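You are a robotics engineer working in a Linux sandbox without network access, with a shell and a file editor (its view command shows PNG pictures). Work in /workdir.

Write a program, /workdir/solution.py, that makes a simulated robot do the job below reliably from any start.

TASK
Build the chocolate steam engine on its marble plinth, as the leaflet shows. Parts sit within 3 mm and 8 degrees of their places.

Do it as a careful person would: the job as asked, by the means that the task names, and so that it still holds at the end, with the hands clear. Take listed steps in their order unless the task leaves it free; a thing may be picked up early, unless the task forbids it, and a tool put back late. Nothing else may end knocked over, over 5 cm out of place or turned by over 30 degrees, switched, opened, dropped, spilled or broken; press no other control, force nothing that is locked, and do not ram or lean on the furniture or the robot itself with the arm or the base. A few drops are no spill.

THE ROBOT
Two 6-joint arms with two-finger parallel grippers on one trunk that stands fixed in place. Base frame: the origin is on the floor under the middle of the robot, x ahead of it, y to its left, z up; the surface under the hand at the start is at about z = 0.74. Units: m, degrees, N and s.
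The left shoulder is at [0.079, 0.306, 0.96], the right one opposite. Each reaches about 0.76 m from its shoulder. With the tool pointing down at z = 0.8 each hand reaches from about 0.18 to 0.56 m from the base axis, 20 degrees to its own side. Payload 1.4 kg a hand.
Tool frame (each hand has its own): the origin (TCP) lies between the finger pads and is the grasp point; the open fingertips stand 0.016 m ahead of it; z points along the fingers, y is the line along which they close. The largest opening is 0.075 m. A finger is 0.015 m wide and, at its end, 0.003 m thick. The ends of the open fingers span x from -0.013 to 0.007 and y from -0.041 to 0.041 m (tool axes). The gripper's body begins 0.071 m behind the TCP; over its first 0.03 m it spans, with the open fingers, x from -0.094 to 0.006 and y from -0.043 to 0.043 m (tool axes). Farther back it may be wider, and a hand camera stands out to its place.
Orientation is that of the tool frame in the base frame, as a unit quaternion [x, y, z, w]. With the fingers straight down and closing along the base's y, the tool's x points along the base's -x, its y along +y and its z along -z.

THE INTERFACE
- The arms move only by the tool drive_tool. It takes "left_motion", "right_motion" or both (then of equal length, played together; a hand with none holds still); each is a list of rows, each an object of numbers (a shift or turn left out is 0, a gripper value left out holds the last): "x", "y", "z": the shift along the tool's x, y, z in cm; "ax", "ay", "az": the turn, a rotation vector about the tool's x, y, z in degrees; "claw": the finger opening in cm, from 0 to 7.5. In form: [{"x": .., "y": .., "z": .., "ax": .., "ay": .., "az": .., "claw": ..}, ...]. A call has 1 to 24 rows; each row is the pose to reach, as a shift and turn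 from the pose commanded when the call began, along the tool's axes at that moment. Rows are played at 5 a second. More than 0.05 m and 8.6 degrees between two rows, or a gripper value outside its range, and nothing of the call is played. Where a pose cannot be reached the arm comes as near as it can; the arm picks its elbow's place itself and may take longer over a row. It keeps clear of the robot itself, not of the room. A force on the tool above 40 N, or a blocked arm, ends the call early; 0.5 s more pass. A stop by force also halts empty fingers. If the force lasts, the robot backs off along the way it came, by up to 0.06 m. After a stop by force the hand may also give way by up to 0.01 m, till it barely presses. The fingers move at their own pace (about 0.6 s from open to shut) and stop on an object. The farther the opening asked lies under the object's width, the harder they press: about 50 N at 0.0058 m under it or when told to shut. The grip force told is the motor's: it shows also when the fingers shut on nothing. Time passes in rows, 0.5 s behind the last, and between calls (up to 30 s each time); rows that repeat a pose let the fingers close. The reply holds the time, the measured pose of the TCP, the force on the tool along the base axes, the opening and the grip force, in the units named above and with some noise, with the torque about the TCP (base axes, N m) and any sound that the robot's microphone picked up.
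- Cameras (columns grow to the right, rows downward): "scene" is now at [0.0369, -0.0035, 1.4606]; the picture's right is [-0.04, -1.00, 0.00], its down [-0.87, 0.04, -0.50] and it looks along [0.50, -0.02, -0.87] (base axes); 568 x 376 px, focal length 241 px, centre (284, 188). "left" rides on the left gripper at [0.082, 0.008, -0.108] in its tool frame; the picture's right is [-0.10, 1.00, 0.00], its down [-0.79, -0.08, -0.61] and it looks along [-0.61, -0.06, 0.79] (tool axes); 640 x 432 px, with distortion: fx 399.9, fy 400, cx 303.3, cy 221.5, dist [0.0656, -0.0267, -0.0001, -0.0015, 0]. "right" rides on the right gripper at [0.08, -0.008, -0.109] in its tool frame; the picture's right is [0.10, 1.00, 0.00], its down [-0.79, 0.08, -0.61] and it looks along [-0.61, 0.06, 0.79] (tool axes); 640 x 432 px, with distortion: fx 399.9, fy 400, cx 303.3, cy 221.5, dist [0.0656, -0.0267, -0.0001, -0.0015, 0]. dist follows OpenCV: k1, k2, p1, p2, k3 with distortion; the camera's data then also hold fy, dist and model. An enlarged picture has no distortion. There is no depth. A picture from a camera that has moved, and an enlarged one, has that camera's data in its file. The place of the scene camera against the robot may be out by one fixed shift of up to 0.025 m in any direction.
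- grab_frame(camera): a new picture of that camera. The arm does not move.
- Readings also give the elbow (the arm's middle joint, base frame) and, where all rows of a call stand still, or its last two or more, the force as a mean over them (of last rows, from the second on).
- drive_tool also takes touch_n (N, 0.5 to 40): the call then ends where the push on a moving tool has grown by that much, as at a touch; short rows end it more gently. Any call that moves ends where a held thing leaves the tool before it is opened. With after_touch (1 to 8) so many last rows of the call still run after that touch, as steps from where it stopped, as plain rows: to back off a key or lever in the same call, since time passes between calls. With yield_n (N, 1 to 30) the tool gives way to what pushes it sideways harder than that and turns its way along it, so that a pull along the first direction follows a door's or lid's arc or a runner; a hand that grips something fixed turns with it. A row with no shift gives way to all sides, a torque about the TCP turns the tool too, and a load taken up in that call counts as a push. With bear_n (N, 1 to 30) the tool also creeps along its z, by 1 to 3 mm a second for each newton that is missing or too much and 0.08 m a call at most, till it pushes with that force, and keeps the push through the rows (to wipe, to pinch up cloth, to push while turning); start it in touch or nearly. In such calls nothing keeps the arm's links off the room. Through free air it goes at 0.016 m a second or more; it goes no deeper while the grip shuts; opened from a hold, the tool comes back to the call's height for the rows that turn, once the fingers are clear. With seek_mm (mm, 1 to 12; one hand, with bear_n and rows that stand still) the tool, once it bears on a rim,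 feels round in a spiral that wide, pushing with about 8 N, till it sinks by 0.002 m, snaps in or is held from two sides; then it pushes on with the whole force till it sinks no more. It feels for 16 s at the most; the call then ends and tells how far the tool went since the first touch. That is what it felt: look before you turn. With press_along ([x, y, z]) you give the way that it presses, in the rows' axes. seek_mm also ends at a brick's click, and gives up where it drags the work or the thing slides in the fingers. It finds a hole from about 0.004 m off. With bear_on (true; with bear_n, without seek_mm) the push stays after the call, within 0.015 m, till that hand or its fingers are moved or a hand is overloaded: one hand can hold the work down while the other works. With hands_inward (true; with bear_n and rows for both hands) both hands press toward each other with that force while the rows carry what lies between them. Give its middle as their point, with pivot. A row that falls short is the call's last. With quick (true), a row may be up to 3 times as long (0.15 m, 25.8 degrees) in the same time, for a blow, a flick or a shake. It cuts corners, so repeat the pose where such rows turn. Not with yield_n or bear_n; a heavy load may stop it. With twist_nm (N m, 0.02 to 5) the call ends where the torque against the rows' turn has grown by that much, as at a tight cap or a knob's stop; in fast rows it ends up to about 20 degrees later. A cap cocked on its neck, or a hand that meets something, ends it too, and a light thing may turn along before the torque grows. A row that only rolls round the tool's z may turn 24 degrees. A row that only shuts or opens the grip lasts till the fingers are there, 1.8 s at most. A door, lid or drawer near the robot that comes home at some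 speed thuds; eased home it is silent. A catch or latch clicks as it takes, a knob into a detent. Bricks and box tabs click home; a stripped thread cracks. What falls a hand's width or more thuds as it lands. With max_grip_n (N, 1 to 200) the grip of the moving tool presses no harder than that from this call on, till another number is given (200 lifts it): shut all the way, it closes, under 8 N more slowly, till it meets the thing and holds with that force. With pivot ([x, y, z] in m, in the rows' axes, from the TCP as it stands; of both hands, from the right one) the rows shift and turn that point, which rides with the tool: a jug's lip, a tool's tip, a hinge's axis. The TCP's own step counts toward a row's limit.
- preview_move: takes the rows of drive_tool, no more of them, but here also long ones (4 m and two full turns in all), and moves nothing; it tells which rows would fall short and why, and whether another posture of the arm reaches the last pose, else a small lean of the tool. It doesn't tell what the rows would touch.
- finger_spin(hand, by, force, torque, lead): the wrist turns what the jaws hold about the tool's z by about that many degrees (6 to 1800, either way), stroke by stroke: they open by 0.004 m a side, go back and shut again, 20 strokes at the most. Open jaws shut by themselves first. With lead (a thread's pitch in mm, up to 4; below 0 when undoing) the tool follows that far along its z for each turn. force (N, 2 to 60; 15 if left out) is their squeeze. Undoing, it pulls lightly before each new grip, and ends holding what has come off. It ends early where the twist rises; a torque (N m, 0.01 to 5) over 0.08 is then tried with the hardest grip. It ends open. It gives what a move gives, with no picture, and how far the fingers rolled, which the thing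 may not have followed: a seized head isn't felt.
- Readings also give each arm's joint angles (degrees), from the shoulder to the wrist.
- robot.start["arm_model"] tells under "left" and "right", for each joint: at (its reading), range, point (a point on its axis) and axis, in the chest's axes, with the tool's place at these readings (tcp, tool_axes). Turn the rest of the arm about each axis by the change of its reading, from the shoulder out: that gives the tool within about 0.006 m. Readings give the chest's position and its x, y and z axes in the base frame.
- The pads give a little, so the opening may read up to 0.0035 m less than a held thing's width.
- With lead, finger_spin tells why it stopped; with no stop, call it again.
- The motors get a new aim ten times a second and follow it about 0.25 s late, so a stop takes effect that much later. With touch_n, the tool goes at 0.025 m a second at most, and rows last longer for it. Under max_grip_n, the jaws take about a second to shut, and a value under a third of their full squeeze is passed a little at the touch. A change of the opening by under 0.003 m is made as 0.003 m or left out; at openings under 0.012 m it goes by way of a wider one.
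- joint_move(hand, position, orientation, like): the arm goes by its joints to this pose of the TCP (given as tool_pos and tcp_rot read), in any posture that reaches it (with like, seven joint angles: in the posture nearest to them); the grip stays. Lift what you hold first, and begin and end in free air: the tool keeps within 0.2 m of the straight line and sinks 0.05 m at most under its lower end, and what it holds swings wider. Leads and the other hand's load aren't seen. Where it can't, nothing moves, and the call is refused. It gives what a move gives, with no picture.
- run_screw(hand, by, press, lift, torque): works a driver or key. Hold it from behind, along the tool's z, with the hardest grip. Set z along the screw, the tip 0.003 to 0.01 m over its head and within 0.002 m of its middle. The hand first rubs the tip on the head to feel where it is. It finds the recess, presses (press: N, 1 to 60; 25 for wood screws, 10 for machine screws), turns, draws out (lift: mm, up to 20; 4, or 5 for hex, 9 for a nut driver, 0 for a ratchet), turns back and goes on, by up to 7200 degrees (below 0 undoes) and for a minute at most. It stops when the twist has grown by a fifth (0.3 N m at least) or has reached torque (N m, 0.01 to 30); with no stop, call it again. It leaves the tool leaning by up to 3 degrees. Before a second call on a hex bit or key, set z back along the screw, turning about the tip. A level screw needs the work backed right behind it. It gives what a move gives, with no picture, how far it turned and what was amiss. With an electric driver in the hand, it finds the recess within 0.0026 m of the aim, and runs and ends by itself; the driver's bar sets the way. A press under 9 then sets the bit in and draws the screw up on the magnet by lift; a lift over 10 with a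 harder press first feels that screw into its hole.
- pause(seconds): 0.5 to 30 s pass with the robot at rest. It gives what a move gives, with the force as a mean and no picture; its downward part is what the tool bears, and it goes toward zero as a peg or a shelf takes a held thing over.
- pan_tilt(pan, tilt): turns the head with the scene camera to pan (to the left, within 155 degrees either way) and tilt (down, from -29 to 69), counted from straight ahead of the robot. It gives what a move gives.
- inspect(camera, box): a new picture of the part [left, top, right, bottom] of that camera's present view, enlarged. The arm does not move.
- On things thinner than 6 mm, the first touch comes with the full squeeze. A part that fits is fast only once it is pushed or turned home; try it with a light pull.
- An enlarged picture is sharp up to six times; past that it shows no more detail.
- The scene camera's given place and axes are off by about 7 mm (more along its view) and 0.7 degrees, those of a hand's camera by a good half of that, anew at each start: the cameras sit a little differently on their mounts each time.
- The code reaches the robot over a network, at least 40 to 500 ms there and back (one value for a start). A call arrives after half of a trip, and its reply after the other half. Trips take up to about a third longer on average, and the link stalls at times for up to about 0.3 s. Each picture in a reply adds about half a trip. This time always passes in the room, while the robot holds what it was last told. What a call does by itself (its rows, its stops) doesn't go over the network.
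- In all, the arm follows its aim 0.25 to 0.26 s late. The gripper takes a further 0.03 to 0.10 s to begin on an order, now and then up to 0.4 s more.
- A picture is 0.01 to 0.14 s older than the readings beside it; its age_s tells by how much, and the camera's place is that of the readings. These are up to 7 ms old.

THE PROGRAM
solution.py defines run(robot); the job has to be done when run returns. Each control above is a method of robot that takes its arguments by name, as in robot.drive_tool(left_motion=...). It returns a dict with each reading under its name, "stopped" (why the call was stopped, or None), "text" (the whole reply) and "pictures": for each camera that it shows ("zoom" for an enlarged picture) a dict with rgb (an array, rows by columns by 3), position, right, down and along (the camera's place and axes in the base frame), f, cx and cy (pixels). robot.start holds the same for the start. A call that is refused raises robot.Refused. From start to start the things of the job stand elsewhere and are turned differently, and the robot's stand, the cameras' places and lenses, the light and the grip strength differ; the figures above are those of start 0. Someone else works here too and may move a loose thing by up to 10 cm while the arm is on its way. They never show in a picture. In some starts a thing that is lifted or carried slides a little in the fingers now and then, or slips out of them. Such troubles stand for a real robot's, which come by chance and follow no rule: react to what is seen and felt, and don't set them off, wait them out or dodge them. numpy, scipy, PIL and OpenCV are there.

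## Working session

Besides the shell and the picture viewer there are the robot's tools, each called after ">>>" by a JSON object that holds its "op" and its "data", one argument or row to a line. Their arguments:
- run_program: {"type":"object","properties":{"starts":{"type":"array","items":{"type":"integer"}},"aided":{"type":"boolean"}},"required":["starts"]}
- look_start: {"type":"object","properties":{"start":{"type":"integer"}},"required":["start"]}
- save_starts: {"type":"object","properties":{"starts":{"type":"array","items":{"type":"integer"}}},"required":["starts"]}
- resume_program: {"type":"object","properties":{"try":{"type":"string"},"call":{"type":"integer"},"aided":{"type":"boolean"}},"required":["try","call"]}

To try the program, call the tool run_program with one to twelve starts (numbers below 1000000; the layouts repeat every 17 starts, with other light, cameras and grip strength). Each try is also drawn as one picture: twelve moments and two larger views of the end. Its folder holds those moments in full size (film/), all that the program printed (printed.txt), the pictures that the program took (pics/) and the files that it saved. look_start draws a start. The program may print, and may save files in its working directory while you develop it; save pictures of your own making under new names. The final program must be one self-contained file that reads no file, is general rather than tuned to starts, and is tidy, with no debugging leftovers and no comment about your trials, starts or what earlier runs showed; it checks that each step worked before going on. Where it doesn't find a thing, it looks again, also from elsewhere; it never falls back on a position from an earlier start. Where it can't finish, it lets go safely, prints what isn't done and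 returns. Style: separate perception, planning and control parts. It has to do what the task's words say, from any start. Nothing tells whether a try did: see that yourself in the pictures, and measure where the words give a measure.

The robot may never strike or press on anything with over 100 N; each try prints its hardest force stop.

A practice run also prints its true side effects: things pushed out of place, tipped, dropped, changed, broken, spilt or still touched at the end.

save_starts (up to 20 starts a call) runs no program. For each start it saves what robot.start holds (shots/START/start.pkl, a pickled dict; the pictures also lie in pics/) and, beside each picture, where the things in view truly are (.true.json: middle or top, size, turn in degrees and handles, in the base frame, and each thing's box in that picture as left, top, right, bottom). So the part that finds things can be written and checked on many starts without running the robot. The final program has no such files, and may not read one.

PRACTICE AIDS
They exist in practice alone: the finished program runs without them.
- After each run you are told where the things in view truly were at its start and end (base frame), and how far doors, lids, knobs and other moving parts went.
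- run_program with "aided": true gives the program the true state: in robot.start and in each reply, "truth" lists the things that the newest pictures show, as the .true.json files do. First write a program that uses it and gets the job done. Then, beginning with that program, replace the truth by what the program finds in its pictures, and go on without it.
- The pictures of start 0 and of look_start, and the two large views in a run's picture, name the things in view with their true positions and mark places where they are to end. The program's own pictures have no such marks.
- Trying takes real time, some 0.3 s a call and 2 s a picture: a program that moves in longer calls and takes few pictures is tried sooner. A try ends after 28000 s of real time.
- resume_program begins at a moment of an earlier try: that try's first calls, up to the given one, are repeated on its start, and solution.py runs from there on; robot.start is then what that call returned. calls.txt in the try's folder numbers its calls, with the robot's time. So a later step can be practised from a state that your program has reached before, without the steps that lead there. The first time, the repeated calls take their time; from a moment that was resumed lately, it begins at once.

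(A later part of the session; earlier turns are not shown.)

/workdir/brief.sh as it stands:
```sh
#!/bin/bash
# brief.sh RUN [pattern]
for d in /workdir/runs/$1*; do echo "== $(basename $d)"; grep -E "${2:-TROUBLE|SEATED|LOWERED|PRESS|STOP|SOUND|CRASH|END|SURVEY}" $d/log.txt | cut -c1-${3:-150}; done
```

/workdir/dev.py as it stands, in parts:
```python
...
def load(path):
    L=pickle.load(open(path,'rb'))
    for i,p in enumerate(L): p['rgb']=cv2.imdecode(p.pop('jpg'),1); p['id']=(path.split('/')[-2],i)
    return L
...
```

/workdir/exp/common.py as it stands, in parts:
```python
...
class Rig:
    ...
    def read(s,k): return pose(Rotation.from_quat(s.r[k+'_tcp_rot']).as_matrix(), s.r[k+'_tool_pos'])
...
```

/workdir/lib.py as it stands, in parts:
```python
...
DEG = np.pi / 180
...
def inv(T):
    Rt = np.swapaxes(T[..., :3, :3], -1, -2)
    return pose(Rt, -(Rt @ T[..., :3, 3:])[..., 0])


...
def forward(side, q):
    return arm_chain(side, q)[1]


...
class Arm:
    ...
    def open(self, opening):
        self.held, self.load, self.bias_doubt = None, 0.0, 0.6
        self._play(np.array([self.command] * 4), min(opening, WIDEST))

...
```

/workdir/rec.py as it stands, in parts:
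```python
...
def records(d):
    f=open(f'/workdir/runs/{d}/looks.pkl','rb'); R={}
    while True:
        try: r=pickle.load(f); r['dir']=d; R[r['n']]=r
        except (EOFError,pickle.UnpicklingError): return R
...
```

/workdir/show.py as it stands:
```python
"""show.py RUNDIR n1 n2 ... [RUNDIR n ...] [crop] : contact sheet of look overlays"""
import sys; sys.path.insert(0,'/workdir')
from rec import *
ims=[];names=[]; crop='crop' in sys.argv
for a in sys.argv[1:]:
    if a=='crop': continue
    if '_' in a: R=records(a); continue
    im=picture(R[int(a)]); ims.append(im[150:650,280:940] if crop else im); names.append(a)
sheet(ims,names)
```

>>> {"op": "run_program", "data": {
  "starts": [0,3,5,6,9,11,12,13]
}}

```text
start 0: the program ran to its end; ended at 1025 s after 809 calls; force stops 0; side effects: none; picture: runs/016_start0/film.png
truly, at the start (base frame, m): marble track plinth middle [0.492, -0.061, 0.774], turned -99.0 degrees; chocolate wheelset middle [0.56, 0.29, 0.763], turned -113.0 degrees; chocolate wheelset middle [0.287, 0.057, 0.757], turned -167.0 degrees; chocolate wheelset middle [0.332, 0.334, 0.757], turned -22.0 degrees; chocolate footplate middle [0.678, 0.377, 0.755], turned -7.0 degrees; chocolate boiler middle [0.669, 0.073, 0.768], turned 153.0 degrees; steam dome middle [0.605, -0.163, 0.751], turned 129.0 degrees; chocolate lamp middle [0.379, -0.262, 0.75], turned 96.0 degrees; chocolate cab middle [0.572, -0.379, 0.774], turned 86.0 degrees; cab roof middle [0.675, 0.283, 0.755], turned 143.0 degrees; coal bunker middle [0.513, -0.453, 0.758], turned -93.0 degrees; coal truffle middle [0.346, -0.347, 0.752], turned 6.0 degrees; coal truffle middle [0.464, -0.35, 0.758], turned -68.0 degrees; parts board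 middle [0.578, 0.271, 0.745], turned -88.0 degrees; parts board middle [0.58, -0.345, 0.743], turned -90.0 degrees
truly, at the end (base frame, m): marble track plinth middle [0.492, -0.061, 0.774], turned -99.0 degrees; chocolate wheelset middle [0.5, -0.006, 0.782], turned 81.0 degrees; chocolate wheelset middle [0.483, -0.116, 0.782], turned -98.0 degrees; chocolate wheelset middle [0.493, -0.053, 0.782], turned 81.0 degrees; chocolate footplate middle [0.492, -0.057, 0.81], turned -99.0 degrees; chocolate boiler middle [0.497, -0.028, 0.838], turned -100.0 degrees; chocolate funnel middle [0.505, 0.011, 0.879], turned -141.0 degrees; steam dome middle [0.498, -0.026, 0.869], turned 148.0 degrees; sand dome middle [0.492, -0.054, 0.866], turned 5.0 degrees; chocolate lamp middle [0.506, 0.03, 0.82], turned 54.0 degrees; chocolate cab middle [0.485, -0.099, 0.838], turned -99.0 degrees; cab roof middle [0.675, 0.283, 0.755], turned 143.0 degrees; coal bunker middle [0.478, -0.14, 0.822], turned 81.0 degrees; coal truffle middle [0.466, -0.138, 0.837], turned 131.0 degrees; coal truffle middle [0.489, -0.145, 0.835], turned -48.0 degrees
Trouble: drive_tool was refused: row 1 steps farther than a row can; nothing moved.
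Trouble: the truffle doesn't sit in its place.
Trouble: the truffle is not where it was.
Trouble: there is no funnel that can be taken to its place.

start 3: the program ran to its end; ended at 1120 s after 755 calls; force stops 0; side effects: none; picture: runs/016_start3/film.png
truly, at the start (base frame, m): marble track plinth middle [0.401, 0.135, 0.774], turned 7.0 degrees; chocolate wheelset middle [0.489, 0.493, 0.763], turned 154.0 degrees; chocolate wheelset middle [0.485, 0.263, 0.76], turned 144.0 degrees; chocolate wheelset middle [0.684, 0.2, 0.757], turned -56.0 degrees; chocolate footplate middle [0.58, 0.399, 0.755], turned -90.0 degrees; chocolate boiler middle [0.687, 0.098, 0.768], turned 169.0 degrees; chocolate funnel middle [0.353, 0.023, 0.758], turned -106.0 degrees; steam dome middle [0.592, -0.097, 0.757], turned 77.0 degrees; sand dome middle [0.552, -0.016, 0.748], turned -136.0 degrees; chocolate cab middle [0.585, 0.085, 0.768], turned -46.0 degrees; cab roof middle [0.52, 0.577, 0.749], turned 123.0 degrees; coal bunker middle [0.492, -0.089, 0.756], turned -171.0 degrees; coal truffle middle [0.508, 0.018, 0.752], turned 10.0 degrees; coal truffle middle [0.555, -0.184, 0.758], turned -164.0 degrees; parts board middle [0.574, -0.225, 0.743], turned -78.0 degrees; parts board middle [0.58, 0.395, 0.745], turned -90.0 degrees
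truly, at the end (base frame, m): marble track plinth middle [0.401, 0.135, 0.774], turned 7.0 degrees; chocolate wheelset middle [0.345, 0.128, 0.782], turned -173.0 degrees; chocolate footplate middle [0.397, 0.135, 0.81], turned 7.0 degrees; chocolate boiler middle [0.368, 0.131, 0.838], turned 7.0 degrees; chocolate funnel middle [0.335, 0.126, 0.876], turned -90.0 degrees; steam dome middle [0.366, 0.13, 0.869], turned 22.0 degrees; sand dome middle [0.395, 0.134, 0.866], turned 167.0 degrees; chocolate lamp middle [0.309, 0.124, 0.82], turned -150.0 degrees; chocolate cab middle [0.439, 0.14, 0.838], turned 7.0 degrees; cab roof middle [0.52, 0.577, 0.749], turned 123.0 degrees; coal bunker middle [0.479, 0.144, 0.822], turned -172.0 degrees; coal truffle middle [0.475, 0.157, 0.835], turned 172.0 degrees; coal truffle middle [0.555, -0.184, 0.758], turned -164.0 degrees
Trouble: the boiler is not where it was.
Trouble: the truffle doesn't sit in its place.
Trouble: the left arm was stopped: stopped in row 6 (left hand): the force on the tool changed by as much as was asked; the commanded pose now lies on the row's line, as far along as the tool got.
Trouble: there is no way to take the truffle to its place.

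start 5: the program ran to its end; ended at 117 s after 60 calls; force stops 0; side effects: none; picture: runs/016_start5/film.png
truly, at the start (base frame, m): marble track plinth middle [0.497, -0.054, 0.774], turned -92.0 degrees; chocolate wheelset middle [0.337, 0.015, 0.757], turned -161.0 degrees; chocolate wheelset middle [0.417, 0.128, 0.76], turned -81.0 degrees; chocolate wheelset middle [0.36, 0.334, 0.763], turned -173.0 degrees; chocolate footplate middle [0.607, 0.436, 0.754], turned -8.0 degrees; chocolate boiler middle [0.639, 0.309, 0.772], turned 146.0 degrees; chocolate funnel middle [0.401, -0.391, 0.764], turned 41.0 degrees; steam dome middle [0.385, -0.052, 0.751], turned 143.0 degrees; sand dome middle [0.459, -0.256, 0.754], turned 17.0 degrees; chocolate lamp middle [0.528, -0.268, 0.756], turned -126.0 degrees; chocolate cab middle [0.637, -0.141, 0.768], turned -92.0 degrees; cab roof middle [0.613, 0.044, 0.749], turned -8.0 degrees; coal truffle middle [0.54, -0.471, 0.758], turned -77.0 degrees; coal truffle middle [0.549, -0.525, 0.758], turned 173.0 degrees; parts board middle [0.469, -0.381, 0.743], turned -108.0 degrees; parts board middle [0.494, 0.281, 0.745], turned -77.0 degrees
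truly, at the end (base frame, m): marble track plinth middle [0.497, -0.054, 0.774], turned -92.0 degrees; chocolate wheelset middle [0.337, 0.015, 0.757], turned -161.0 degrees; chocolate wheelset middle [0.417, 0.128, 0.76], turned -81.0 degrees; chocolate wheelset middle [0.36, 0.334, 0.763], turned -173.0 degrees; chocolate footplate middle [0.607, 0.436, 0.754], turned -8.0 degrees; chocolate boiler middle [0.639, 0.309, 0.772], turned 146.0 degrees; chocolate funnel middle [0.401, -0.391, 0.764], turned 41.0 degrees; steam dome middle [0.385, -0.052, 0.751], turned 143.0 degrees; sand dome middle [0.459, -0.256, 0.754], turned 17.0 degrees; chocolate lamp middle [0.528, -0.268, 0.756], turned -126.0 degrees; chocolate cab middle [0.637, -0.141, 0.768], turned -92.0 degrees; cab roof middle [0.613, 0.044, 0.749], turned -8.0 degrees; coal bunker middle [0.596, -0.353, 0.758], turned 33.0 degrees; coal truffle middle [0.54, -0.471, 0.758], turned -77.0 degrees; coal truffle middle [0.549, -0.525, 0.758], turned 173.0 degrees
Trouble: the right arm was stopped: out of reach.
Trouble: the right arm was stopped: out of reach.
Trouble: the right arm was stopped: out of reach.
Trouble: the right arm was stopped: out of reach.

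start 6: the program ran to its end; ended at 1192 s after 950 calls; force stops 0; side effects: loco coal0 is still touched; picture: runs/016_start6/film.png
truly, at the start (base frame, m): marble track plinth middle [0.472, 0.061, 0.774], turned -6.0 degrees; chocolate wheelset middle [0.294, 0.486, 0.757], turned -156.0 degrees; chocolate wheelset middle [0.483, 0.19, 0.76], turned -170.0 degrees; chocolate wheelset middle [0.355, 0.205, 0.757], turned 105.0 degrees; chocolate footplate middle [0.53, 0.349, 0.755], turned -90.0 degrees; chocolate boiler middle [0.388, 0.337, 0.772], turned 110.0 degrees; chocolate funnel middle [0.623, -0.223, 0.764], turned -159.0 degrees; steam dome middle [0.427, -0.407, 0.751], turned 54.0 degrees; sand dome middle [0.448, -0.354, 0.749], turned -169.0 degrees; chocolate lamp middle [0.415, -0.209, 0.756], turned 80.0 degrees; chocolate cab middle [0.549, -0.047, 0.773], turned -76.0 degrees; cab roof middle [0.717, 0.47, 0.749], turned -118.0 degrees; coal bunker middle [0.491, -0.258, 0.758], turned -164.0 degrees; coal truffle middle [0.521, -0.125, 0.758], turned -60.0 degrees; parts board middle [0.539, -0.193, 0.743], turned -85.0 degrees; parts board middle [0.53, 0.345, 0.745], turned -90.0 degrees
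truly, at the end (base frame, m): marble track plinth middle [0.472, 0.061, 0.774], turned -6.0 degrees; chocolate wheelset middle [0.528, 0.056, 0.782], turned 173.0 degrees; chocolate wheelset middle [0.463, 0.063, 0.782], turned 174.0 degrees; chocolate wheelset middle [0.416, 0.067, 0.782], turned 174.0 degrees; chocolate footplate middle [0.467, 0.062, 0.81], turned -5.0 degrees; chocolate boiler middle [0.437, 0.065, 0.838], turned -4.0 degrees; chocolate funnel middle [0.405, 0.067, 0.876], turned -137.0 degrees; steam dome middle [0.435, 0.065, 0.869], turned -104.0 degrees; sand dome middle [0.464, 0.063, 0.866], turned -19.0 degrees; chocolate cab middle [0.509, 0.059, 0.838], turned -5.0 degrees; cab roof middle [0.717, 0.47, 0.749], turned -118.0 degrees; coal bunker middle [0.55, 0.055, 0.822], turned -5.0 degrees; coal truffle middle [0.554, 0.067, 0.858], turned -18.0 degrees; parts board middle [0.544, -0.184, 0.743], turned -85.0 degrees; leaflet middle [0.819, 0.152, 0.873], turned -94.0 degrees; parts board middle [0.53, 0.345, 0.745], turned -90.0 degrees
was the direct cause of the following exception:

Traceback (most recent call last):
  File "solution.py", line 2275, in run
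    try: _run(robot)
         ~~~~^^^^^^^
  File "solution.py", line 2182, in run
    Builder(robot).build()
    ~~~~~~~~~~~~~~~~~~~~^^
  File "solution.py", line 2178, in build
    self.leave_off()
    ~~~~~~~~~~~~~~^^
  File "solution.py", line 2162, in leave_off
    self.set_aside(self.active, self.origin)
    ~~~~~~~~~~~~~~^^^^^^^^^^^^^^^^^^^^^^^^^^
  File "solution.py", line 2087, in set_aside
    self.bring_over(arm, goal)
    ~~~~~~~~~~~~~~~^^^^^^^^^^^
  File "solution.py", line 2045, in bring_over
    arm.travel(clear_above(arm.model, tool, arm.balls(arm.gap), self.scene.things), self.scene.things)
    ~~~~~~~~~~^^^^^^^^^^^^^^^^^^^^^^^^^^^^^^^^^^^^^^^^^^^^^^^^^^^^^^^^^^^^^^^^^^^^^^^^^^^^^^^^^^^^^^^^
  File "solution.py", line 2197, in <lambda>
    old=getattr(cls,name); setattr(cls,name,lambda *a,**k:f(old,*a,**k))
                                                          ~^^^^^^^^^^^^
  File "solution.py", line 2240, in _
    old(self,goal,*a,**k); m=self.miss(self.model.tool(goal)); log(f'travel {self.side[0]} q={(goal/DEG).round().astype(int)} miss {m[0]*1e3} {m[1]/DEG:.1f}')
    ~~~^^^^^^^^^^^^^^^^^^
  File "solution.py", line 1794, in travel
    self._follow(way, (30 if self.held else 40) * MM, opening)
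    ~~~~~~~~~~~~^^^^^^^^^^^^^^^^^^^^^^^^^^^^^^^^^^^^^^^^^^^^^^
  File "solution.py", line 1780, in _follow
    self._drive(np.vstack([part, part[-1]]), opening, **options)
    ~~~~~~~~~~~^^^^^^^^^^^^^^^^^^^^^^^^^^^^^^^^^^^^^^^^^^^^^^^^^
  File "solution.py", line 1764, in _drive
    self._play(pose(rot(self.bias[3:]) @ led[:, :3, :3], led[:, :3, 3] + self.bias[:3]), opening, **options)
    ~~~~~~~~~~^^^^^^^^^^^^^^^^^^^^^^^^^^^^^^^^^^^^^^^^^^^^^^^^^^^^^^^^^^^^^^^^^^^^^^^^^^^^^^^^^^^^^^^^^^^^^^
  File "solution.py", line 1740, in _play
    reply = self.rig.call("drive_tool", **{f"{self.side}_motion": rows}, **options)
  File "solution.py", line 2197, in <lambda>
    old=getattr(cls,name); setattr(cls,name,lambda *a,**k:f(old,*a,**k))
                                                          ~^^^^^^^^^^^^
  File "solution.py", line 2208, in _
    _CALLS[0]+=1; r=old(self,control,**k)
                    ~~~^^^^^^^^^^^^^^^^^^
  File "solution.py", line 1663, in call
    raise Trouble(f"{control} was refused: {refusal}") from refusal
<run_path>.Trouble: drive_tool was refused: row 1 steps farther than a row can; nothing moved

start 9: the program ran to its end; ended at 756 s after 508 calls; force stops 0; side effects: loco lamp is still touched; picture: runs/016_start9/film.png
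truly, at the start (base frame, m): marble track plinth middle [0.393, 0.166, 0.774], turned 6.0 degrees; chocolate wheelset middle [0.737, 0.466, 0.757], turned 117.0 degrees; chocolate wheelset middle [0.422, 0.483, 0.763], turned -5.0 degrees; chocolate wheelset middle [0.404, 0.321, 0.76], turned -90.0 degrees; chocolate footplate middle [0.534, 0.437, 0.755], turned -83.0 degrees; chocolate boiler middle [0.581, 0.136, 0.768], turned 93.0 degrees; chocolate funnel middle [0.47, -0.275, 0.764], turned 60.0 degrees; steam dome middle [0.728, -0.137, 0.751], turned 49.0 degrees; sand dome middle [0.372, -0.216, 0.751], turned 23.0 degrees; chocolate lamp middle [0.451, -0.027, 0.75], turned -164.0 degrees; chocolate cab middle [0.472, 0.04, 0.768], turned 39.0 degrees; cab roof middle [0.638, 0.452, 0.755], turned -78.0 degrees; coal bunker middle [0.453, -0.123, 0.758], turned -175.0 degrees; coal truffle middle [0.552, -0.005, 0.752], turned 85.0 degrees; coal truffle middle [0.442, -0.344, 0.758], turned -95.0 degrees; parts board middle [0.505, -0.244, 0.743], turned -91.0 degrees
truly, at the end (base frame, m): marble track plinth middle [0.393, 0.166, 0.774], turned 6.0 degrees; chocolate wheelset middle [0.449, 0.172, 0.782], turned -174.0 degrees; chocolate footplate middle [0.39, 0.166, 0.81], turned 7.0 degrees; chocolate boiler middle [0.36, 0.162, 0.838], turned 7.0 degrees; chocolate funnel middle [0.47, -0.275, 0.764], turned 60.0 degrees; steam dome middle [0.728, -0.137, 0.751], turned 49.0 degrees; sand dome middle [0.372, -0.216, 0.751], turned 23.0 degrees; chocolate lamp middle [0.298, 0.147, 0.829], turned -178.0 degrees; chocolate cab middle [0.433, 0.171, 0.838], turned -171.0 degrees; cab roof middle [0.638, 0.452, 0.755], turned -78.0 degrees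; coal bunker middle [0.472, 0.176, 0.822], turned -174.0 degrees; coal truffle middle [0.552, -0.005, 0.752], turned 85.0 degrees; coal truffle middle [0.442, -0.344, 0.758], turned -95.0 degrees; parts board middle [0.535, 0.433, 0.745], turned -83.0 degrees
Trouble: the left arm was stopped: out of reach.
Trouble: the left arm was stopped: out of reach.
Trouble: the left arm was stopped: out of reach.
Trouble: the left arm was stopped: out of reach.
Traceback (most recent call last):
  File "solution.py", line 2275, in run
    try: _run(robot)
         ~~~~^^^^^^^
  File "solution.py", line 2182, in run
    Builder(robot).build()
    ~~~~~~~~~~~~~~~~~~~~^^
  File "solution.py", line 2178, in build
    self.leave_off()
    ~~~~~~~~~~~~~~^^
  File "solution.py", line 2162, in leave_off
    self.set_aside(self.active, self.origin)
    ~~~~~~~~~~~~~~^^^^^^^^^^^^^^^^^^^^^^^^^^
  File "solution.py", line 2087, in set_aside
    self.bring_over(arm, goal)
    ~~~~~~~~~~~~~~~^^^^^^^^^^^
  File "solution.py", line 2045, in bring_over
    arm.travel(clear_above(arm.model, tool, arm.balls(arm.gap), self.scene.things), self.scene.things)
    ~~~~~~~~~~^^^^^^^^^^^^^^^^^^^^^^^^^^^^^^^^^^^^^^^^^^^^^^^^^^^^^^^^^^^^^^^^^^^^^^^^^^^^^^^^^^^^^^^^
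  File "solution.py", line 2197, in <lambda>
    old=getattr(cls,name); setattr(cls,name,lambda *a,**k:f(old,*a,**k))
                                                          ~^^^^^^^^^^^^
  File "solution.py", line 2240, in _
    old(self,goal,*a,**k); m=self.miss(self.model.tool(goal)); log(f'travel {self.side[0]} q={(goal/DEG).round().astype(int)} miss {m[0]*1e3} {m[1]/DEG:.1f}')
    ~~~^^^^^^^^^^^^^^^^^^
  File "solution.py", line 1794, in travel
    self._follow(way, (30 if self.held else 40) * MM, opening)
    ~~~~~~~~~~~~^^^^^^^^^^^^^^^^^^^^^^^^^^^^^^^^^^^^^^^^^^^^^^
  File "solution.py", line 1780, in _follow
    self._drive(np.vstack([part, part[-1]]), opening, **options)
    ~~~~~~~~~~~^^^^^^^^^^^^^^^^^^^^^^^^^^^^^^^^^^^^^^^^^^^^^^^^^
  File "solution.py", line 1764, in _drive
    self._play(pose(rot(self.bias[3:]) @ led[:, :3, :3], led[:, :3, 3] + self.bias[:3]), opening, **options)
    ~~~~~~~~~~^^^^^^^^^^^^^^^^^^^^^^^^^^^^^^^^^^^^^^^^^^^^^^^^^^^^^^^^^^^^^^^^^^^^^^^^^^^^^^^^^^^^^^^^^^^^^^
  File "solution.py", line 1747, in _play
    raise Trouble(f"the {self.side} arm was stopped: {stop}")
<run_path>.Trouble: the left arm was stopped: out of reach

start 11: the program ran to its end; ended at 609 s after 435 calls; force stops 0; side effects: none; picture: runs/016_start11/film.png
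truly, at the start (base frame, m): marble track plinth middle [0.399, 0.14, 0.774], turned -121.0 degrees; chocolate wheelset middle [0.309, 0.476, 0.757], turned -120.0 degrees; chocolate wheelset middle [0.633, 0.227, 0.757], turned 157.0 degrees; chocolate footplate middle [0.533, 0.436, 0.755], turned -91.0 degrees; chocolate boiler middle [0.688, 0.514, 0.772], turned 157.0 degrees; chocolate funnel middle [0.47, -0.151, 0.764], turned -169.0 degrees; steam dome middle [0.503, -0.27, 0.757], turned 38.0 degrees; sand dome middle [0.335, -0.13, 0.748], turned -164.0 degrees; chocolate lamp middle [0.345, -0.054, 0.75], turned 158.0 degrees; chocolate cab middle [0.54, -0.129, 0.774], turned -102.0 degrees; coal bunker middle [0.406, -0.198, 0.758], turned -88.0 degrees; coal truffle middle [0.382, -0.079, 0.749], turned 83.0 degrees; coal truffle middle [0.585, 0.042, 0.752], turned 55.0 degrees; parts board middle [0.53, -0.145, 0.743], turned -90.0 degrees
truly, at the end (base frame, m): marble track plinth middle [0.399, 0.14, 0.774], turned -121.0 degrees; chocolate wheelset middle [0.403, 0.147, 0.782], turned -122.0 degrees; chocolate wheelset middle [0.37, 0.093, 0.782], turned 58.0 degrees; chocolate wheelset middle [0.428, 0.188, 0.782], turned 59.0 degrees; chocolate footplate middle [0.401, 0.143, 0.81], turned -121.0 degrees; chocolate boiler middle [0.417, 0.169, 0.838], turned -121.0 degrees; chocolate funnel middle [0.47, -0.151, 0.764], turned -169.0 degrees; steam dome middle [0.503, -0.27, 0.757], turned 38.0 degrees; sand dome middle [0.335, -0.13, 0.748], turned -164.0 degrees; chocolate lamp middle [0.345, -0.054, 0.75], turned 158.0 degrees; chocolate cab middle [0.539, -0.128, 0.774], turned -102.0 degrees; cab roof middle [0.708, 0.361, 0.749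], turned -166.0 degrees; coal bunker middle [0.357, 0.072, 0.822], turned 59.0 degrees; coal truffle middle [0.382, -0.079, 0.749], turned 83.0 degrees; coal truffle middle [0.585, 0.042, 0.752], turned 55.0 degrees
Trouble: the bunker doesn't sit in its place.
Trouble: the bunker is not where it was.
Trouble: the engine is not where it was.
Trouble: the engine is not where it was.

start 12: the program ran to its end; ended at 1196 s after 870 calls; force stops 0; side effects: none; picture: runs/016_start12/film.png
truly, at the start (base frame, m): marble track plinth middle [0.355, 0.141, 0.774], turned -96.0 degrees; chocolate wheelset middle [0.466, 0.627, 0.757], turned -146.0 degrees; chocolate wheelset middle [0.632, 0.316, 0.76], turned -151.0 degrees; chocolate wheelset middle [0.393, 0.577, 0.76], turned 94.0 degrees; chocolate footplate middle [0.662, 0.477, 0.755], turned 11.0 degrees; chocolate boiler middle [0.334, 0.351, 0.768], turned -122.0 degrees; chocolate funnel middle [0.525, -0.05, 0.764], turned -123.0 degrees; steam dome middle [0.403, -0.106, 0.757], turned -87.0 degrees; chocolate cab middle [0.511, 0.092, 0.768], turned 52.0 degrees; cab roof middle [0.608, 0.167, 0.749], turned 112.0 degrees; coal bunker middle [0.522, -0.284, 0.758], turned -89.0 degrees; coal truffle middle [0.643, -0.253, 0.752], turned -86.0 degrees; coal truffle middle [0.353, -0.269, 0.758], turned -37.0 degrees; parts board middle [0.53, 0.445, 0.745], turned -90.0 degrees; parts board middle [0.462, -0.185, 0.743], turned -88.0 degrees
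truly, at the end (base frame, m): marble track plinth middle [0.355, 0.142, 0.774], turned -96.0 degrees; chocolate wheelset middle [0.36, 0.198, 0.782], turned 84.0 degrees; chocolate wheelset middle [0.349, 0.087, 0.782], turned 84.0 degrees; chocolate wheelset middle [0.356, 0.149, 0.782], turned 84.0 degrees; chocolate footplate middle [0.355, 0.146, 0.81], turned -96.0 degrees; chocolate boiler middle [0.357, 0.175, 0.838], turned -96.0 degrees; chocolate funnel middle [0.36, 0.207, 0.876], turned -104.0 degrees; steam dome middle [0.358, 0.177, 0.869], turned -138.0 degrees; sand dome middle [0.355, 0.148, 0.866], turned 149.0 degrees; chocolate cab middle [0.351, 0.103, 0.838], turned -96.0 degrees; cab roof middle [0.608, 0.167, 0.749], turned 112.0 degrees; coal bunker middle [0.346, 0.064, 0.822], turned 84.0 degrees; coal truffle middle [0.357, 0.06, 0.835], turned 106.0 degrees; coal truffle middle [0.334, 0.065, 0.835], turned -22.0 degrees
Trouble: the fingers have not closed squarely on the lamp.
Trouble: the sand dome doesn't sit in its place.
Trouble: the sand dome has slipped out of the fingers.
Trouble: the truffle doesn't sit in its place.

start 13: the program ran to its end; ended at 906 s after 720 calls; force stops 0; side effects: none; picture: runs/016_start13/film.png
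truly, at the start (base frame, m): marble track plinth middle [0.382, 0.053, 0.774], turned -4.0 degrees; chocolate wheelset middle [0.362, 0.506, 0.757], turned 59.0 degrees; chocolate wheelset middle [0.521, 0.217, 0.76], turned -29.0 degrees; chocolate wheelset middle [0.721, 0.374, 0.757], turned -65.0 degrees; chocolate footplate middle [0.295, 0.272, 0.749], turned 80.0 degrees; chocolate boiler middle [0.536, 0.395, 0.774], turned -21.0 degrees; chocolate funnel middle [0.509, -0.272, 0.764], turned 129.0 degrees; steam dome middle [0.646, 0.047, 0.751], turned -159.0 degrees; sand dome middle [0.493, -0.38, 0.754], turned -51.0 degrees; chocolate lamp middle [0.473, -0.165, 0.756], turned -4.0 degrees; chocolate cab middle [0.398, -0.323, 0.774], turned -44.0 degrees; cab roof middle [0.61, 0.133, 0.749], turned -71.0 degrees; coal bunker middle [0.65, -0.415, 0.755], turned -31.0 degrees; coal truffle middle [0.428, -0.374, 0.758], turned 143.0 degrees; coal truffle middle [0.72, -0.191, 0.752], turned -31.0 degrees; parts board middle [0.53, 0.345, 0.745], turned -90.0 degrees
truly, at the end (base frame, m): marble track plinth middle [0.382, 0.053, 0.774], turned -4.0 degrees; chocolate wheelset middle [0.375, 0.053, 0.782], turned -4.0 degrees; chocolate wheelset middle [0.438, 0.05, 0.782], turned 176.0 degrees; chocolate footplate middle [0.378, 0.053, 0.81], turned -4.0 degrees; chocolate boiler middle [0.347, 0.055, 0.838], turned -5.0 degrees; chocolate funnel middle [0.315, 0.058, 0.876], turned -116.0 degrees; steam dome middle [0.346, 0.056, 0.869], turned -57.0 degrees; sand dome middle [0.375, 0.053, 0.866], turned 58.0 degrees; chocolate lamp middle [0.289, 0.059, 0.82], turned -106.0 degrees; chocolate cab middle [0.42, 0.05, 0.838], turned -4.0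 degrees; cab roof middle [0.61, 0.133, 0.749], turned -71.0 degrees; coal bunker middle [0.461, 0.046, 0.822], turned -4.0 degrees; coal truffle middle [0.462, 0.058, 0.835], turned -164.0 degrees; coal truffle middle [0.72, -0.191, 0.752], turned -31.0 degrees
Trouble: the right arm was stopped: out of reach.
Trouble: the truffle doesn't sit in its place.
Trouble: the truffle is not where it was.
Trouble: there is no way to take the truffle to its place.
```

```bash
cd /workdir && ./brief.sh 016 'TROUBLE|SEATED False|LOWERED False|STOP|SOUND|END|SURVEY|ENGINE|FORGOT' 210 | cut -c1-230; tail -n 22 runs/016_start5/log.txt | cut -c1-260
```

```text
== 016_start0
[  17] SURVEY1 missing []
[ 158] TROUBLE drive_tool was refused: row 1 steps farther than a row can; nothing moved
[ 168] ENGINE moved 0.0
[ 168] FORGOT []
[ 168] SURVEY31 missing []
[ 679] TROUBLE the truffle doesn't sit in its place
[ 679] SEATED False truffle [0.2 0. 0.] 0.1
[ 689] ENGINE moved 0.0
[ 689] FORGOT []
[ 689] SURVEY129 missing []
[ 727] LOWERED False [-1.1 1.6 18.2] 2.9
[ 758] LOWERED False [1.8 0.9 11.] 5.0
[ 774] LOWERED False [1.8 -0.1 9.3] 1.6
[ 799] TROUBLE the truffle is not where it was
[ 809] ENGINE moved 0.0
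[ 809] FORGOT ['funnel']
[ 809] SURVEY149 missing ['truffle']
[ 809] TROUBLE there is no funnel that can be taken to its place
[ 809] END open ['funnel', 'truffle', 'roof'] cpu 86
== 016_start11
[  17] SURVEY1 missing []
[ 332] TROUBLE the bunker doesn't sit in its place
[ 332] SEATED False bunker [0.3 -0.3 0.2] 6.5
[ 343] ENGINE moved 0.0
[ 343] FORGOT []
[ 343] SURVEY65 missing []
[ 348] TROUBLE the bunker is not where it was
[ 359] ENGINE moved 0.0
[ 359] FORGOT []
[ 359] SURVEY67 missing ['bunker']
[ 389] TROUBLE the engine is not where it was
[ 400] ENGINE moved 0.0
[ 400] FORGOT []
[ 400] SURVEY74 missing ['cab', 'bunker']
[ 414] TROUBLE the engine is not where it was
[ 435] END open ['bunker', 'cab', 'lamp', 'funnel', 'steam dome', 'sand dome', 'truffle', 'truffle', 'roof'] cpu 58
== 016_start12
[  17] SURVEY1 missing ['sand dome']
[ 368] TROUBLE the fingers have not closed squarely on the lamp
[ 379] ENGINE moved 0.0
[ 379] FORGOT []
[ 379] SURVEY70 missing []
[ 471] LOWERED False [0.2 -1.4 9.4] 0.5
[ 492] LOWERED False [-1. -0.2 9.6] 0.3
[ 510] LOWERED False [0.3 0.2 9.8] 1.5
[ 664] SOUND heard: thud
[ 667] TROUBLE the sand dome doesn't sit in its place
[ 667] SEATED False sand dome [-0.2 -0.3 0.] 0.1
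[ 678] ENGINE moved 0.0
[ 678] FORGOT ['sand dome']
[ 678] SURVEY125 missing []
[ 710] STOP stopped in row 5 (left hand): the held thing left the tool; the commanded pose is now the measured one []
[ 710] TROUBLE the sand dome has slipped out of the fingers
[ 721] ENGINE moved 0.0
[ 721] FORGOT []
[ 721] SURVEY132 missing []
[ 869] TROUBLE the truffle doesn't sit in its place
[ 869] SEATED False truffle [2.2 0.3 0.9] 2.9
[ 870] END open ['truffle', 'roof'] cpu 88
== 016_start13
[  17] SURVEY1 missing []
[ 297] LOWERED False [4.2 1.9 7.] 1.3
[ 608] STOP None ['right hand out of reach, approached as far as the arm can: row 1 (row 1: joint 4 at its end (1 is at the shoulder); short by 0.005 m and 1.0 degrees)']
[ 608] TROUBLE the right arm was stopped: out of reach
[ 673] TROUBLE the truffle doesn't sit in its place
[ 673] SEATED False truffle [0.6 -1.2 -0.5] 6.8
[ 683] ENGINE moved 0.0
[ 683] FORGOT []
[ 683] SURVEY127 missing []
[ 687] TROUBLE the truffle is not where it was
[ 697] ENGINE moved 0.0
[ 697] FORGOT []
[ 697] SURVEY129 missing ['truffle']
[ 718] TROUBLE there is no way to take the truffle to its place
[ 720] END open ['truffle', 'truffle', 'roof'] cpu 69
== 016_start3
[  17] SURVEY1 missing []
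[ 286] TROUBLE the boiler is not where it was
[ 296] ENGINE moved 0.0
[ 296] FORGOT []
[ 296] SURVEY56 missing []
[ 589] LOWERED False [0.4 -0.2 8.1] 0.9
[ 701] TROUBLE the truffle doesn't sit in its place
[ 701] SEATED False truffle [0.3 -0. 0.] 0.1
[ 711] ENGINE moved 0.0
[ 711] FORGOT ['truffle']
[ 711] SURVEY138 missing ['truffle']
[ 721] STOP stopped in row 6 (left hand): the force on the tool changed by as much as was asked; the commanded pose now lies on the row's line, as far along as the tool got ["stopped in row 6 (left hand): the f
[ 721] TROUBLE the left arm was stopped: stopped in row 6 (left hand): the force on the tool changed by as much as was asked; the commanded pose now lies on the row's line, as far along as the tool got
[ 732] ENGINE moved 0.0
[ 732] FORGOT []
[ 732] SURVEY141 missing ['truffle']
[ 753] TROUBLE there is no way to take the truffle to its place
[ 755] END open ['truffle', 'truffle', 'roof'] cpu 99
== 016_start5
[  17] SURVEY1 missing []
[  56] STOP None ['right hand out of reach, approached as far as the arm can: row 3 (row 3: joint 4 at its end (1 is at the shoulder); short by 0.006 m and 3.0 degrees)']
[  56] TROUBLE the right arm was stopped: out of reach
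[  57] STOP None ['right hand out of reach, approached as far as the arm can: row 3 (row 3: joint 4 at its end (1 is at the shoulder); short by 0.007 m and 0.0 degrees)']
[  57] TROUBLE the right arm was stopped: out of reach
[  58] STOP None ['right hand out of reach, approached as far as the arm can: row 3 (row 3: joint 4 at its end (1 is at the shoulder); short by 0.005 m and 1.0 degrees)']
[  58] TROUBLE the right arm was stopped: out of reach
[  59] STOP None ['right hand out of reach, approached as far as the arm can: row 2 (row 2: joint 4 at its end (1 is at the shoulder); short by 0.005 m and 0.0 degrees)']
[  59] TROUBLE the right arm was stopped: out of reach
[  60] END open ['wheelset', 'wheelset', 'wheelset', 'footplate', 'boiler', 'bunker', 'cab', 'lamp', 'funnel', 'steam dome', 'sand dome', 'truffle', 'truffle', 'roof'] cpu 14
== 016_start6
[  17] SURVEY1 missing []
[ 480] STOP stopped in row 7 (right hand): the held thing left the tool; the commanded pose is now the measured one []
[ 480] TROUBLE the steam dome has slipped out of the fingers
[ 490] ENGINE moved 0.0
[ 490] FORGOT []
[ 490] SURVEY92 missing []
[ 540] SOUND heard: thud
[ 544] TROUBLE the steam dome doesn't sit in its place
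[ 544] SEATED False steam dome [-0. 0. 0.] 0.2
[ 554] ENGINE moved 0.0
[ 554] FORGOT ['steam dome']
[ 554] SURVEY104 missing []
[ 702] LOWERED False [3.2 -0.3 7.7] 1.9
[ 719] LOWERED False [0.3 3.5 7.3] 1.5
[ 745] LOWERED False [0.7 1.4 6.3] 1.6
[ 762] LOWERED False [2.4 -0.2 7.2] 9.0
[ 788] LOWERED False [1.5 1.7 7.8] 2.0
[ 805] LOWERED False [2.1 1.1 6.7] 10.0
[ 806] TROUBLE the truffle doesn't go into its place
[ 828] LOWERED False [1. -1. 1.1] 16.3
[ 856] LOWERED False [0.9 0.6 17.9] 1.5
[ 891] LOWERED False [6.2 -0. 27.] 3.2
[ 926] LOWERED False [7.4 4.5 23.1] 2.4
[ 949] STOP stopped in row 5 (right hand): the arm was blocked (hand on something outside); the commanded pose is now the measured one []
[ 949] TROUBLE the right arm was stopped: stopped in row 5 (right hand): the arm was blocked (hand on something outside); the commanded pose is now the measured one
[ 950] TROUBLE drive_tool was refused: row 1 steps farther than a row can; nothing moved
[ 950] END open ['truffle', 'truffle', 'roof'] cpu 90
== 016_start9
[  17] SURVEY1 missing []
[ 429] LOWERED False [1. 0.4 8.8] 1.7
[ 459] LOWERED False [-1.6 -0. 7.] 0.5
[ 483] LOWERED False [-3. -1.3 1.6] 1.0
[ 504] STOP None ['left hand out of reach, approached as far as the arm can: row 4 (row 4: joint 6 at its end (1 is at the shoulder); short by 0.003 m and 1.0 degrees)']
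[ 504] TROUBLE the left arm was stopped: out of reach
[ 505] STOP None ['left hand out of reach, approached as far as the arm can: row 1 (row 1: joint 6 at its end (1 is at the shoulder); short by 0.01 m and 4.0 degrees)']
[ 505] TROUBLE the left arm was stopped: out of reach
[ 506] STOP None ['left hand out of reach, approached as far as the arm can: row 1 (row 1: joint 6 at its end (1 is at the shoulder); short by 0.01 m and 4.0 degrees)']
[ 506] TROUBLE the left arm was stopped: out of reach
[ 507] STOP None ['left hand out of reach, approached as far as the arm can: row 1 (row 1: joint 6 at its end (1 is at the shoulder); short by 0.01 m and 4.0 degrees)']
[ 507] TROUBLE the left arm was stopped: out of reach
[ 508] STOP None ['left hand out of reach, approached as far as the arm can: row 1 (row 1: joint 6 at its end (1 is at the shoulder); short by 0.013 m and 4.0 degrees)']
[ 508] TROUBLE the left arm was stopped: out of reach
[ 508] END open ['lamp', 'funnel', 'steam dome', 'sand dome', 'truffle', 'truffle', 'roof'] cpu 49
[  34] travel r q=[38 42 64 65 -12 -53] miss [-0.6 -2.2 1.5] 0.3
[  37] look5 d=5.0mm 3.1deg sup 0.76 boar:0.02/160 
[  39] travel r q=[26 7 143 -16 2 103] miss [-0. 1.3 0.9] 0.3
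[  42] look6 d=5.4mm 1.4deg sup 0.90  
[  44] travel r q=[33 7 141 -14 -2 -103] miss [1.6 0.2 1.9] 0.3
[  47] look7 d=1.5mm 0.3deg sup 0.79 boar:0.39/208 
[  47] PLAN wheelset (337,13,756) 20^ yaw19 -> r cost 0.0 w51 seat2 (495,-113,786) 0v yaw-92 from (336,13,760) 5v yaw-161 0s
[  48] travel r q=[44 56 62 68 2 28] miss [0.9 0.4 1.7] 0.4
[  51] look8 d=1.6mm 0.6deg sup 0.57 boar:0.04/79 
[  51] identified wheelset [-2.5 0.4 1.7] 1.1
[  52] line miss [-0.3 0.9 -1.8] 0.4 F=[-0. -0. 1.]
[  55] look9 d=1.0mm 0.3deg sup 0.86  
[  56] STOP None ['right hand out of reach, approached as far as the arm can: row 3 (row 3: joint 4 at its end (1 is at the shoulder); short by 0.006 m and 3.0 degrees)']
[  56] TROUBLE the right arm was stopped: out of reach
[  57] STOP None ['right hand out of reach, approached as far as the arm can: row 3 (row 3: joint 4 at its end (1 is at the shoulder); short by 0.007 m and 0.0 degrees)']
[  57] TROUBLE the right arm was stopped: out of reach
[  58] STOP None ['right hand out of reach, approached as far as the arm can: row 3 (row 3: joint 4 at its end (1 is at the shoulder); short by 0.005 m and 1.0 degrees)']
[  58] TROUBLE the right arm was stopped: out of reach
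[  59] STOP None ['right hand out of reach, approached as far as the arm can: row 2 (row 2: joint 4 at its end (1 is at the shoulder); short by 0.005 m and 0.0 degrees)']
[  59] TROUBLE the right arm was stopped: out of reach
[  60] travel r q=[-80 -10 112 70 0 0] miss [1.2 -0.2 -2.8] 0.3
[  60] END open ['wheelset', 'wheelset', 'wheelset', 'footplate', 'boiler', 'bunker', 'cab', 'lamp', 'funnel', 'steam dome', 'sand dome', 'truffle', 'truffle', 'roof'] cpu 14
```

```bash
cd /workdir && python3 -c "
import pickle
s=pickle.load(open('shots/5/start.pkl','rb'))
for k,v in s['arm_model']['right'].items():
    if isinstance(v,list) and isinstance(v[0],dict):
        for j in v: print(j)
    else: print(k,v)
"; sed -n 54,60p runs/016_start5/calls.txt | cut -c1-400; ls runs/016_start5 | head -30; awk -F'[][]' '$2+0>=398 && $2+0<=505' runs/016_start9/log.txt | cut -c1-150 | grep -v "settle"; awk -F'[][]' '$2+0>=590 && $2+0<=612' runs/016_start13/log.txt | cut -c1-150
```

```text
at [14.92, 11.8, 0.0, 95.36, 73.05, 89.88, 15.02]
range [[-148.0, 173.0], [-88.0, 118.0], [0.0, 0.0], [2.0, 175.0], [-88.0, 88.0], [2.0, 178.0], [-118.0, 118.0]]
point [[0.06, -0.3, -0.0409], [0.0793, -0.2948, 0.0], [0.0793, -0.2948, 0.0], [0.1315, -0.2809, 0.2584], [0.3748, -0.2161, 0.2435], [0.4127, -0.206, 0.1693], [0.3744, -0.2162, 0.1342]]
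axis [[0.0, 0.0, 1.0], [-0.2574, 0.9663, 0.0], [0.0, 0.0, 0.0], [-0.2574, 0.9663, 0.0], [-0.2574, 0.9663, 0.0], [-0.9663, -0.2574, 0.0036], [-0.004, 0.0011, -1.0]]
slides [False, False, False, False, False, False, False]
tcp [0.3299, -0.216, 0.0034]
tool_axes [[-1.0, 0.0019, 0.004], [0.0019, 1.0, 0.0011], [-0.004, 0.0011, -1.0]]
54 104.5 s inspect
55 105.0 s inspect
56 106.8 s drive_tool
57 108.2 s drive_tool
58 109.7 s drive_tool
59 111.0 s drive_tool
60 117.0 s drive_tool
calls.txt
film
film.png
log.txt
look001.jpg
look002.jpg
look003.jpg
look004.jpg
look005.jpg
look006.jpg
look007.jpg
look008.jpg
look009.jpg
looks.pkl
pics
printed.txt
solution.py
state0017.pkl
[ 398] line miss [0.4 1. 0.8] 0.0 F=[1. -2. -1.]
[ 401] look77 d=0.4mm 0.1deg sup 0.89  held 0.83/79 [-1.9 0.1 4.7 -0.6 10.2 -0.2]
[ 401] PLAN lamp in hand -> l cost 0.6 w16 seat7 (302,161,839) 5v yaw21 0s
[ 402] travel l q=[-43 -3 126 54 5 111] miss [-0.8 0.1 0.7] 0.3
[ 405] look78 d=2.2mm 0.2deg sup 0.90  held 0.81/79 [-0.4 -0. 0.4 -0.1 -0.2 -0.]
[ 406] line miss [0.2 -0.7 -0.9] 0.4 F=[0. -1. 1.]
[ 411] look79 d=1.0mm 0.2deg sup 0.93  held 0.60/34 [-0.7 -0.1 0.5 -0.4 5. -0.1]
[ 417] look80 d=0.5mm 0.1deg sup 0.91  held 0.61/39 [-0.5 -0. -0.7 0. 3.6 0.]
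[ 423] look81 d=0.5mm 0.1deg sup 0.90  held 0.61/50 [-0. 0.1 -0.2 -1.2 0.1 0.1]
[ 424] line miss [0.4 0.2 -2.3] 1.4 F=[-1. 1. 3.]
[ 425] PRESS -2.5 went [0.2 1.1 0.] F=[-2. -1. 3.]
[ 426] PRESS 0.1 went [0.5 -0. 1.] F=[-1. -0. 3.]
[ 429] look82 d=1.0mm 0.3deg sup 0.84  held 0.61/35 [-0.2 -0.2 -0.1 -0.3 1.6 0.]
[ 429] LOWERED False [1. 0.4 8.8] 1.7
[ 430] line miss [-0.5 -0.9 0.2] 0.4 F=[-0. -1. -1.]
[ 436] look83 d=0.9mm 0.2deg sup 0.88  held 0.65/48 [0.1 -0.1 -0. -0.7 -0.6 0.1]
[ 442] look84 d=0.4mm 0.1deg sup 0.89  held 0.68/49 [0.2 -0. 0.1 -0.7 -1.1 0.1]
[ 448] look85 d=0.5mm 0.1deg sup 0.91  held 0.64/48 [0.2 -0.2 0. -0.6 -0.5 0.1]
[ 452] look86 d=0.2mm 0.1deg sup 0.92  held 0.63/45 [0.1 -0. -0.1 -0.4 -0.1 0.1]
[ 453] line miss [1.5 1.3 -2.] 0.5 F=[-0. 0. 3.]
[ 454] line miss [1.7 0.6 -4.2] 0.5 F=[-2. -1. 4.]
[ 455] PRESS -2.5 went [-1.2 -0.3 0.4] F=[-0. -0. 2.]
[ 456] PRESS 0.1 went [0.5 -0.1 1.5] F=[-1. 0. 1.]
[ 459] look87 d=1.7mm 0.3deg sup 0.77  held 0.90/23 [-0. -0. -0. 0. 0. 0.]
[ 459] LOWERED False [-1.6 -0. 7.] 0.5
[ 460] line miss [-0.4 -0.1 -0.9] 0.3 F=[1. -1. -1.]
[ 466] look88 d=1.7mm 0.3deg sup 0.86  held 0.68/47 [-0.1 0. -0.4 0.7 0.7 -0.1]
[ 472] look89 d=0.5mm 0.1deg sup 0.88  held 0.70/45 [-0.2 -0. -0.2 -0.1 1.5 0.]
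[ 478] look90 d=0.3mm 0.1deg sup 0.88  held 0.66/44 [-0.1 0. -0.2 -0.3 0.5 0.1]
[ 479] line miss [0.5 0.3 -1.5] 0.4 F=[0. -0. 4.]
[ 480] line miss [2.8 1. -1.9] 0.7 F=[-3. 1. 5.]
[ 483] look91 d=0.6mm 0.3deg sup 0.48 boil:0.31/247 held 0.13/20 [-0. -0. -0. 0. 0. 0.]
[ 483] LOWERED False [-3. -1.3 1.6] 1.0
[ 484] line miss [0.8 1.7 2.1] 0.5 F=[-1. -0. -1.]
[ 485] line miss [1.5 2.6 1.] 1.0 F=[-0. 0. 0.]
[ 491] look92 d=0.8mm 0.2deg sup 0.82 plin:0.51/114 held 0.69/41 [-0.9 -0.2 -1.9 -0.2 4.5 -0.1]
[ 497] look93 d=0.8mm 0.1deg sup 0.79 plin:0.53/131 held 0.86/33 [-0.4 0.1 -0.2 -0. 2.3 -0.]
[ 503] look94 d=0.5mm 0.1deg sup 0.87  held 0.82/28 [-0.2 -0. 0. 0.1 1.6 -0.1]
[ 504] STOP None ['left hand out of reach, approached as far as the arm can: row 4 (row 4: joint 6 at its end (1 is at the shoulder); short by 0.003 m
[ 504] TROUBLE the left arm was stopped: out of reach
[ 505] STOP None ['left hand out of reach, approached as far as the arm can: row 1 (row 1: joint 6 at its end (1 is at the shoulder); short by 0.01 m 
[ 505] TROUBLE the left arm was stopped: out of reach
[ 590] line miss [0.3 1.4 -1.2] 0.3 F=[1. 2. -1.]
[ 591] settle True n=1 to [-0.3 -0.2 0.7] 0.3
[ 594] look112 d=1.0mm 0.5deg sup 0.62 boar:0.05/346 boar:0.35/28 held 0.86/62 [0.7 0.1 0.7 -1.1 -4.4 -0.]
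[ 597] settle False n=3 to [6.5 5.6 4.4] 0.4
[ 600] look113 d=2.7mm 0.2deg sup 0.65 plin:0.51/103 boar:0.02/329 held 0.90/72 [0.6 0.1 0.4 1.7 -3.7 -0.3]
[ 601] line miss [11.3 13.5 7.1] 0.9 F=[-1. -0. 1.]
[ 604] settle False n=3 to [14.3 13.9 6.9] 0.5
[ 607] look114 d=2.2mm 0.4deg sup 0.75 boar:0.51/321 held 0.88/81 [-0.4 -0.1 -0.5 -1.6 2. -0.2]
[ 608] STOP None ['right hand out of reach, approached as far as the arm can: row 1 (row 1: joint 4 at its end (1 is at the shoulder); short by 0.005 
[ 608] TROUBLE the right arm was stopped: out of reach
[ 609] line miss [6.6 0.9 -0.6] 1.1 F=[-1. -1. -0.]
[ 609] PLAN truffle in hand -> r cost 4.5 w18 table (289,-158,769) 8v yaw-137 0s
[ 610] travel r q=[33 16 129 26 0 -11] miss [7.2 1.9 -2.2] 2.0
```

```bash
cd /workdir && cat > tmp/t.py <<'EOF'
from rec import *
R=records('016_start5')
for n in (8,9): print(R[n]['q']/DEG, forward('right',R[n]['q'])[:3,3], (R[n]['camera']@inv(R[n]['mount']))[:3,3])
for t in R[9]['things']: print(t[0],t[1][:3,3]*1e3,np.arctan2(t[1][1,0],t[1][0,0])/DEG) if t[0] in ('board','plinth','wheelset') else 0
R=records('016_start13')
for n in (112,113,114): print(R[n]['q']/DEG)
for t in R[1]['things']: print(t[0],t[1][:3,3]*1e3,np.arctan2(t[1][1,0],t[1][0,0])/DEG) if t[0] in ('board','plinth') else 0
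EOF
python3 -c "exec(open('tmp/t.py').read())"; python3 show.py 016_start5 1 9 016_start13 1 114
```

```text
[44.09 56.37 62.38 68.2   2.33 27.59] [0.34 0.01 0.81] [0.34 0.01 0.8 ]
[43.78 64.95 50.61 76.73  3.93 26.81] [0.34 0.01 0.8 ] [0.34 0.01 0.79]
plinth [497.36 -55.48 739.93] -92.30610248519035
board [ 470.66 -382.43  740.03] 71.7590775909526
board [495.65 279.62 740.04] 102.7610261266622
wheelset [360.94 332.09 762.55] 7.467536774722072
wheelset [417.85 124.85 760.59] 96.0601420127049
wheelset [334.64  13.13 758.96] 17.895641771121973
[40.67 61.75 35.95 68.12 -7.64 28.12]
[40.14 70.48 19.12 80.72 -6.43 28.17]
[38.86 70.74 19.02 82.87 -3.21 27.96]
plinth [374.01  51.19 739.96] -4.125788882398065
board [524.97 343.09 740.  ] 89.43832712630338
board [ 488.94 -291.19  740.04] 103.51544802620108
```

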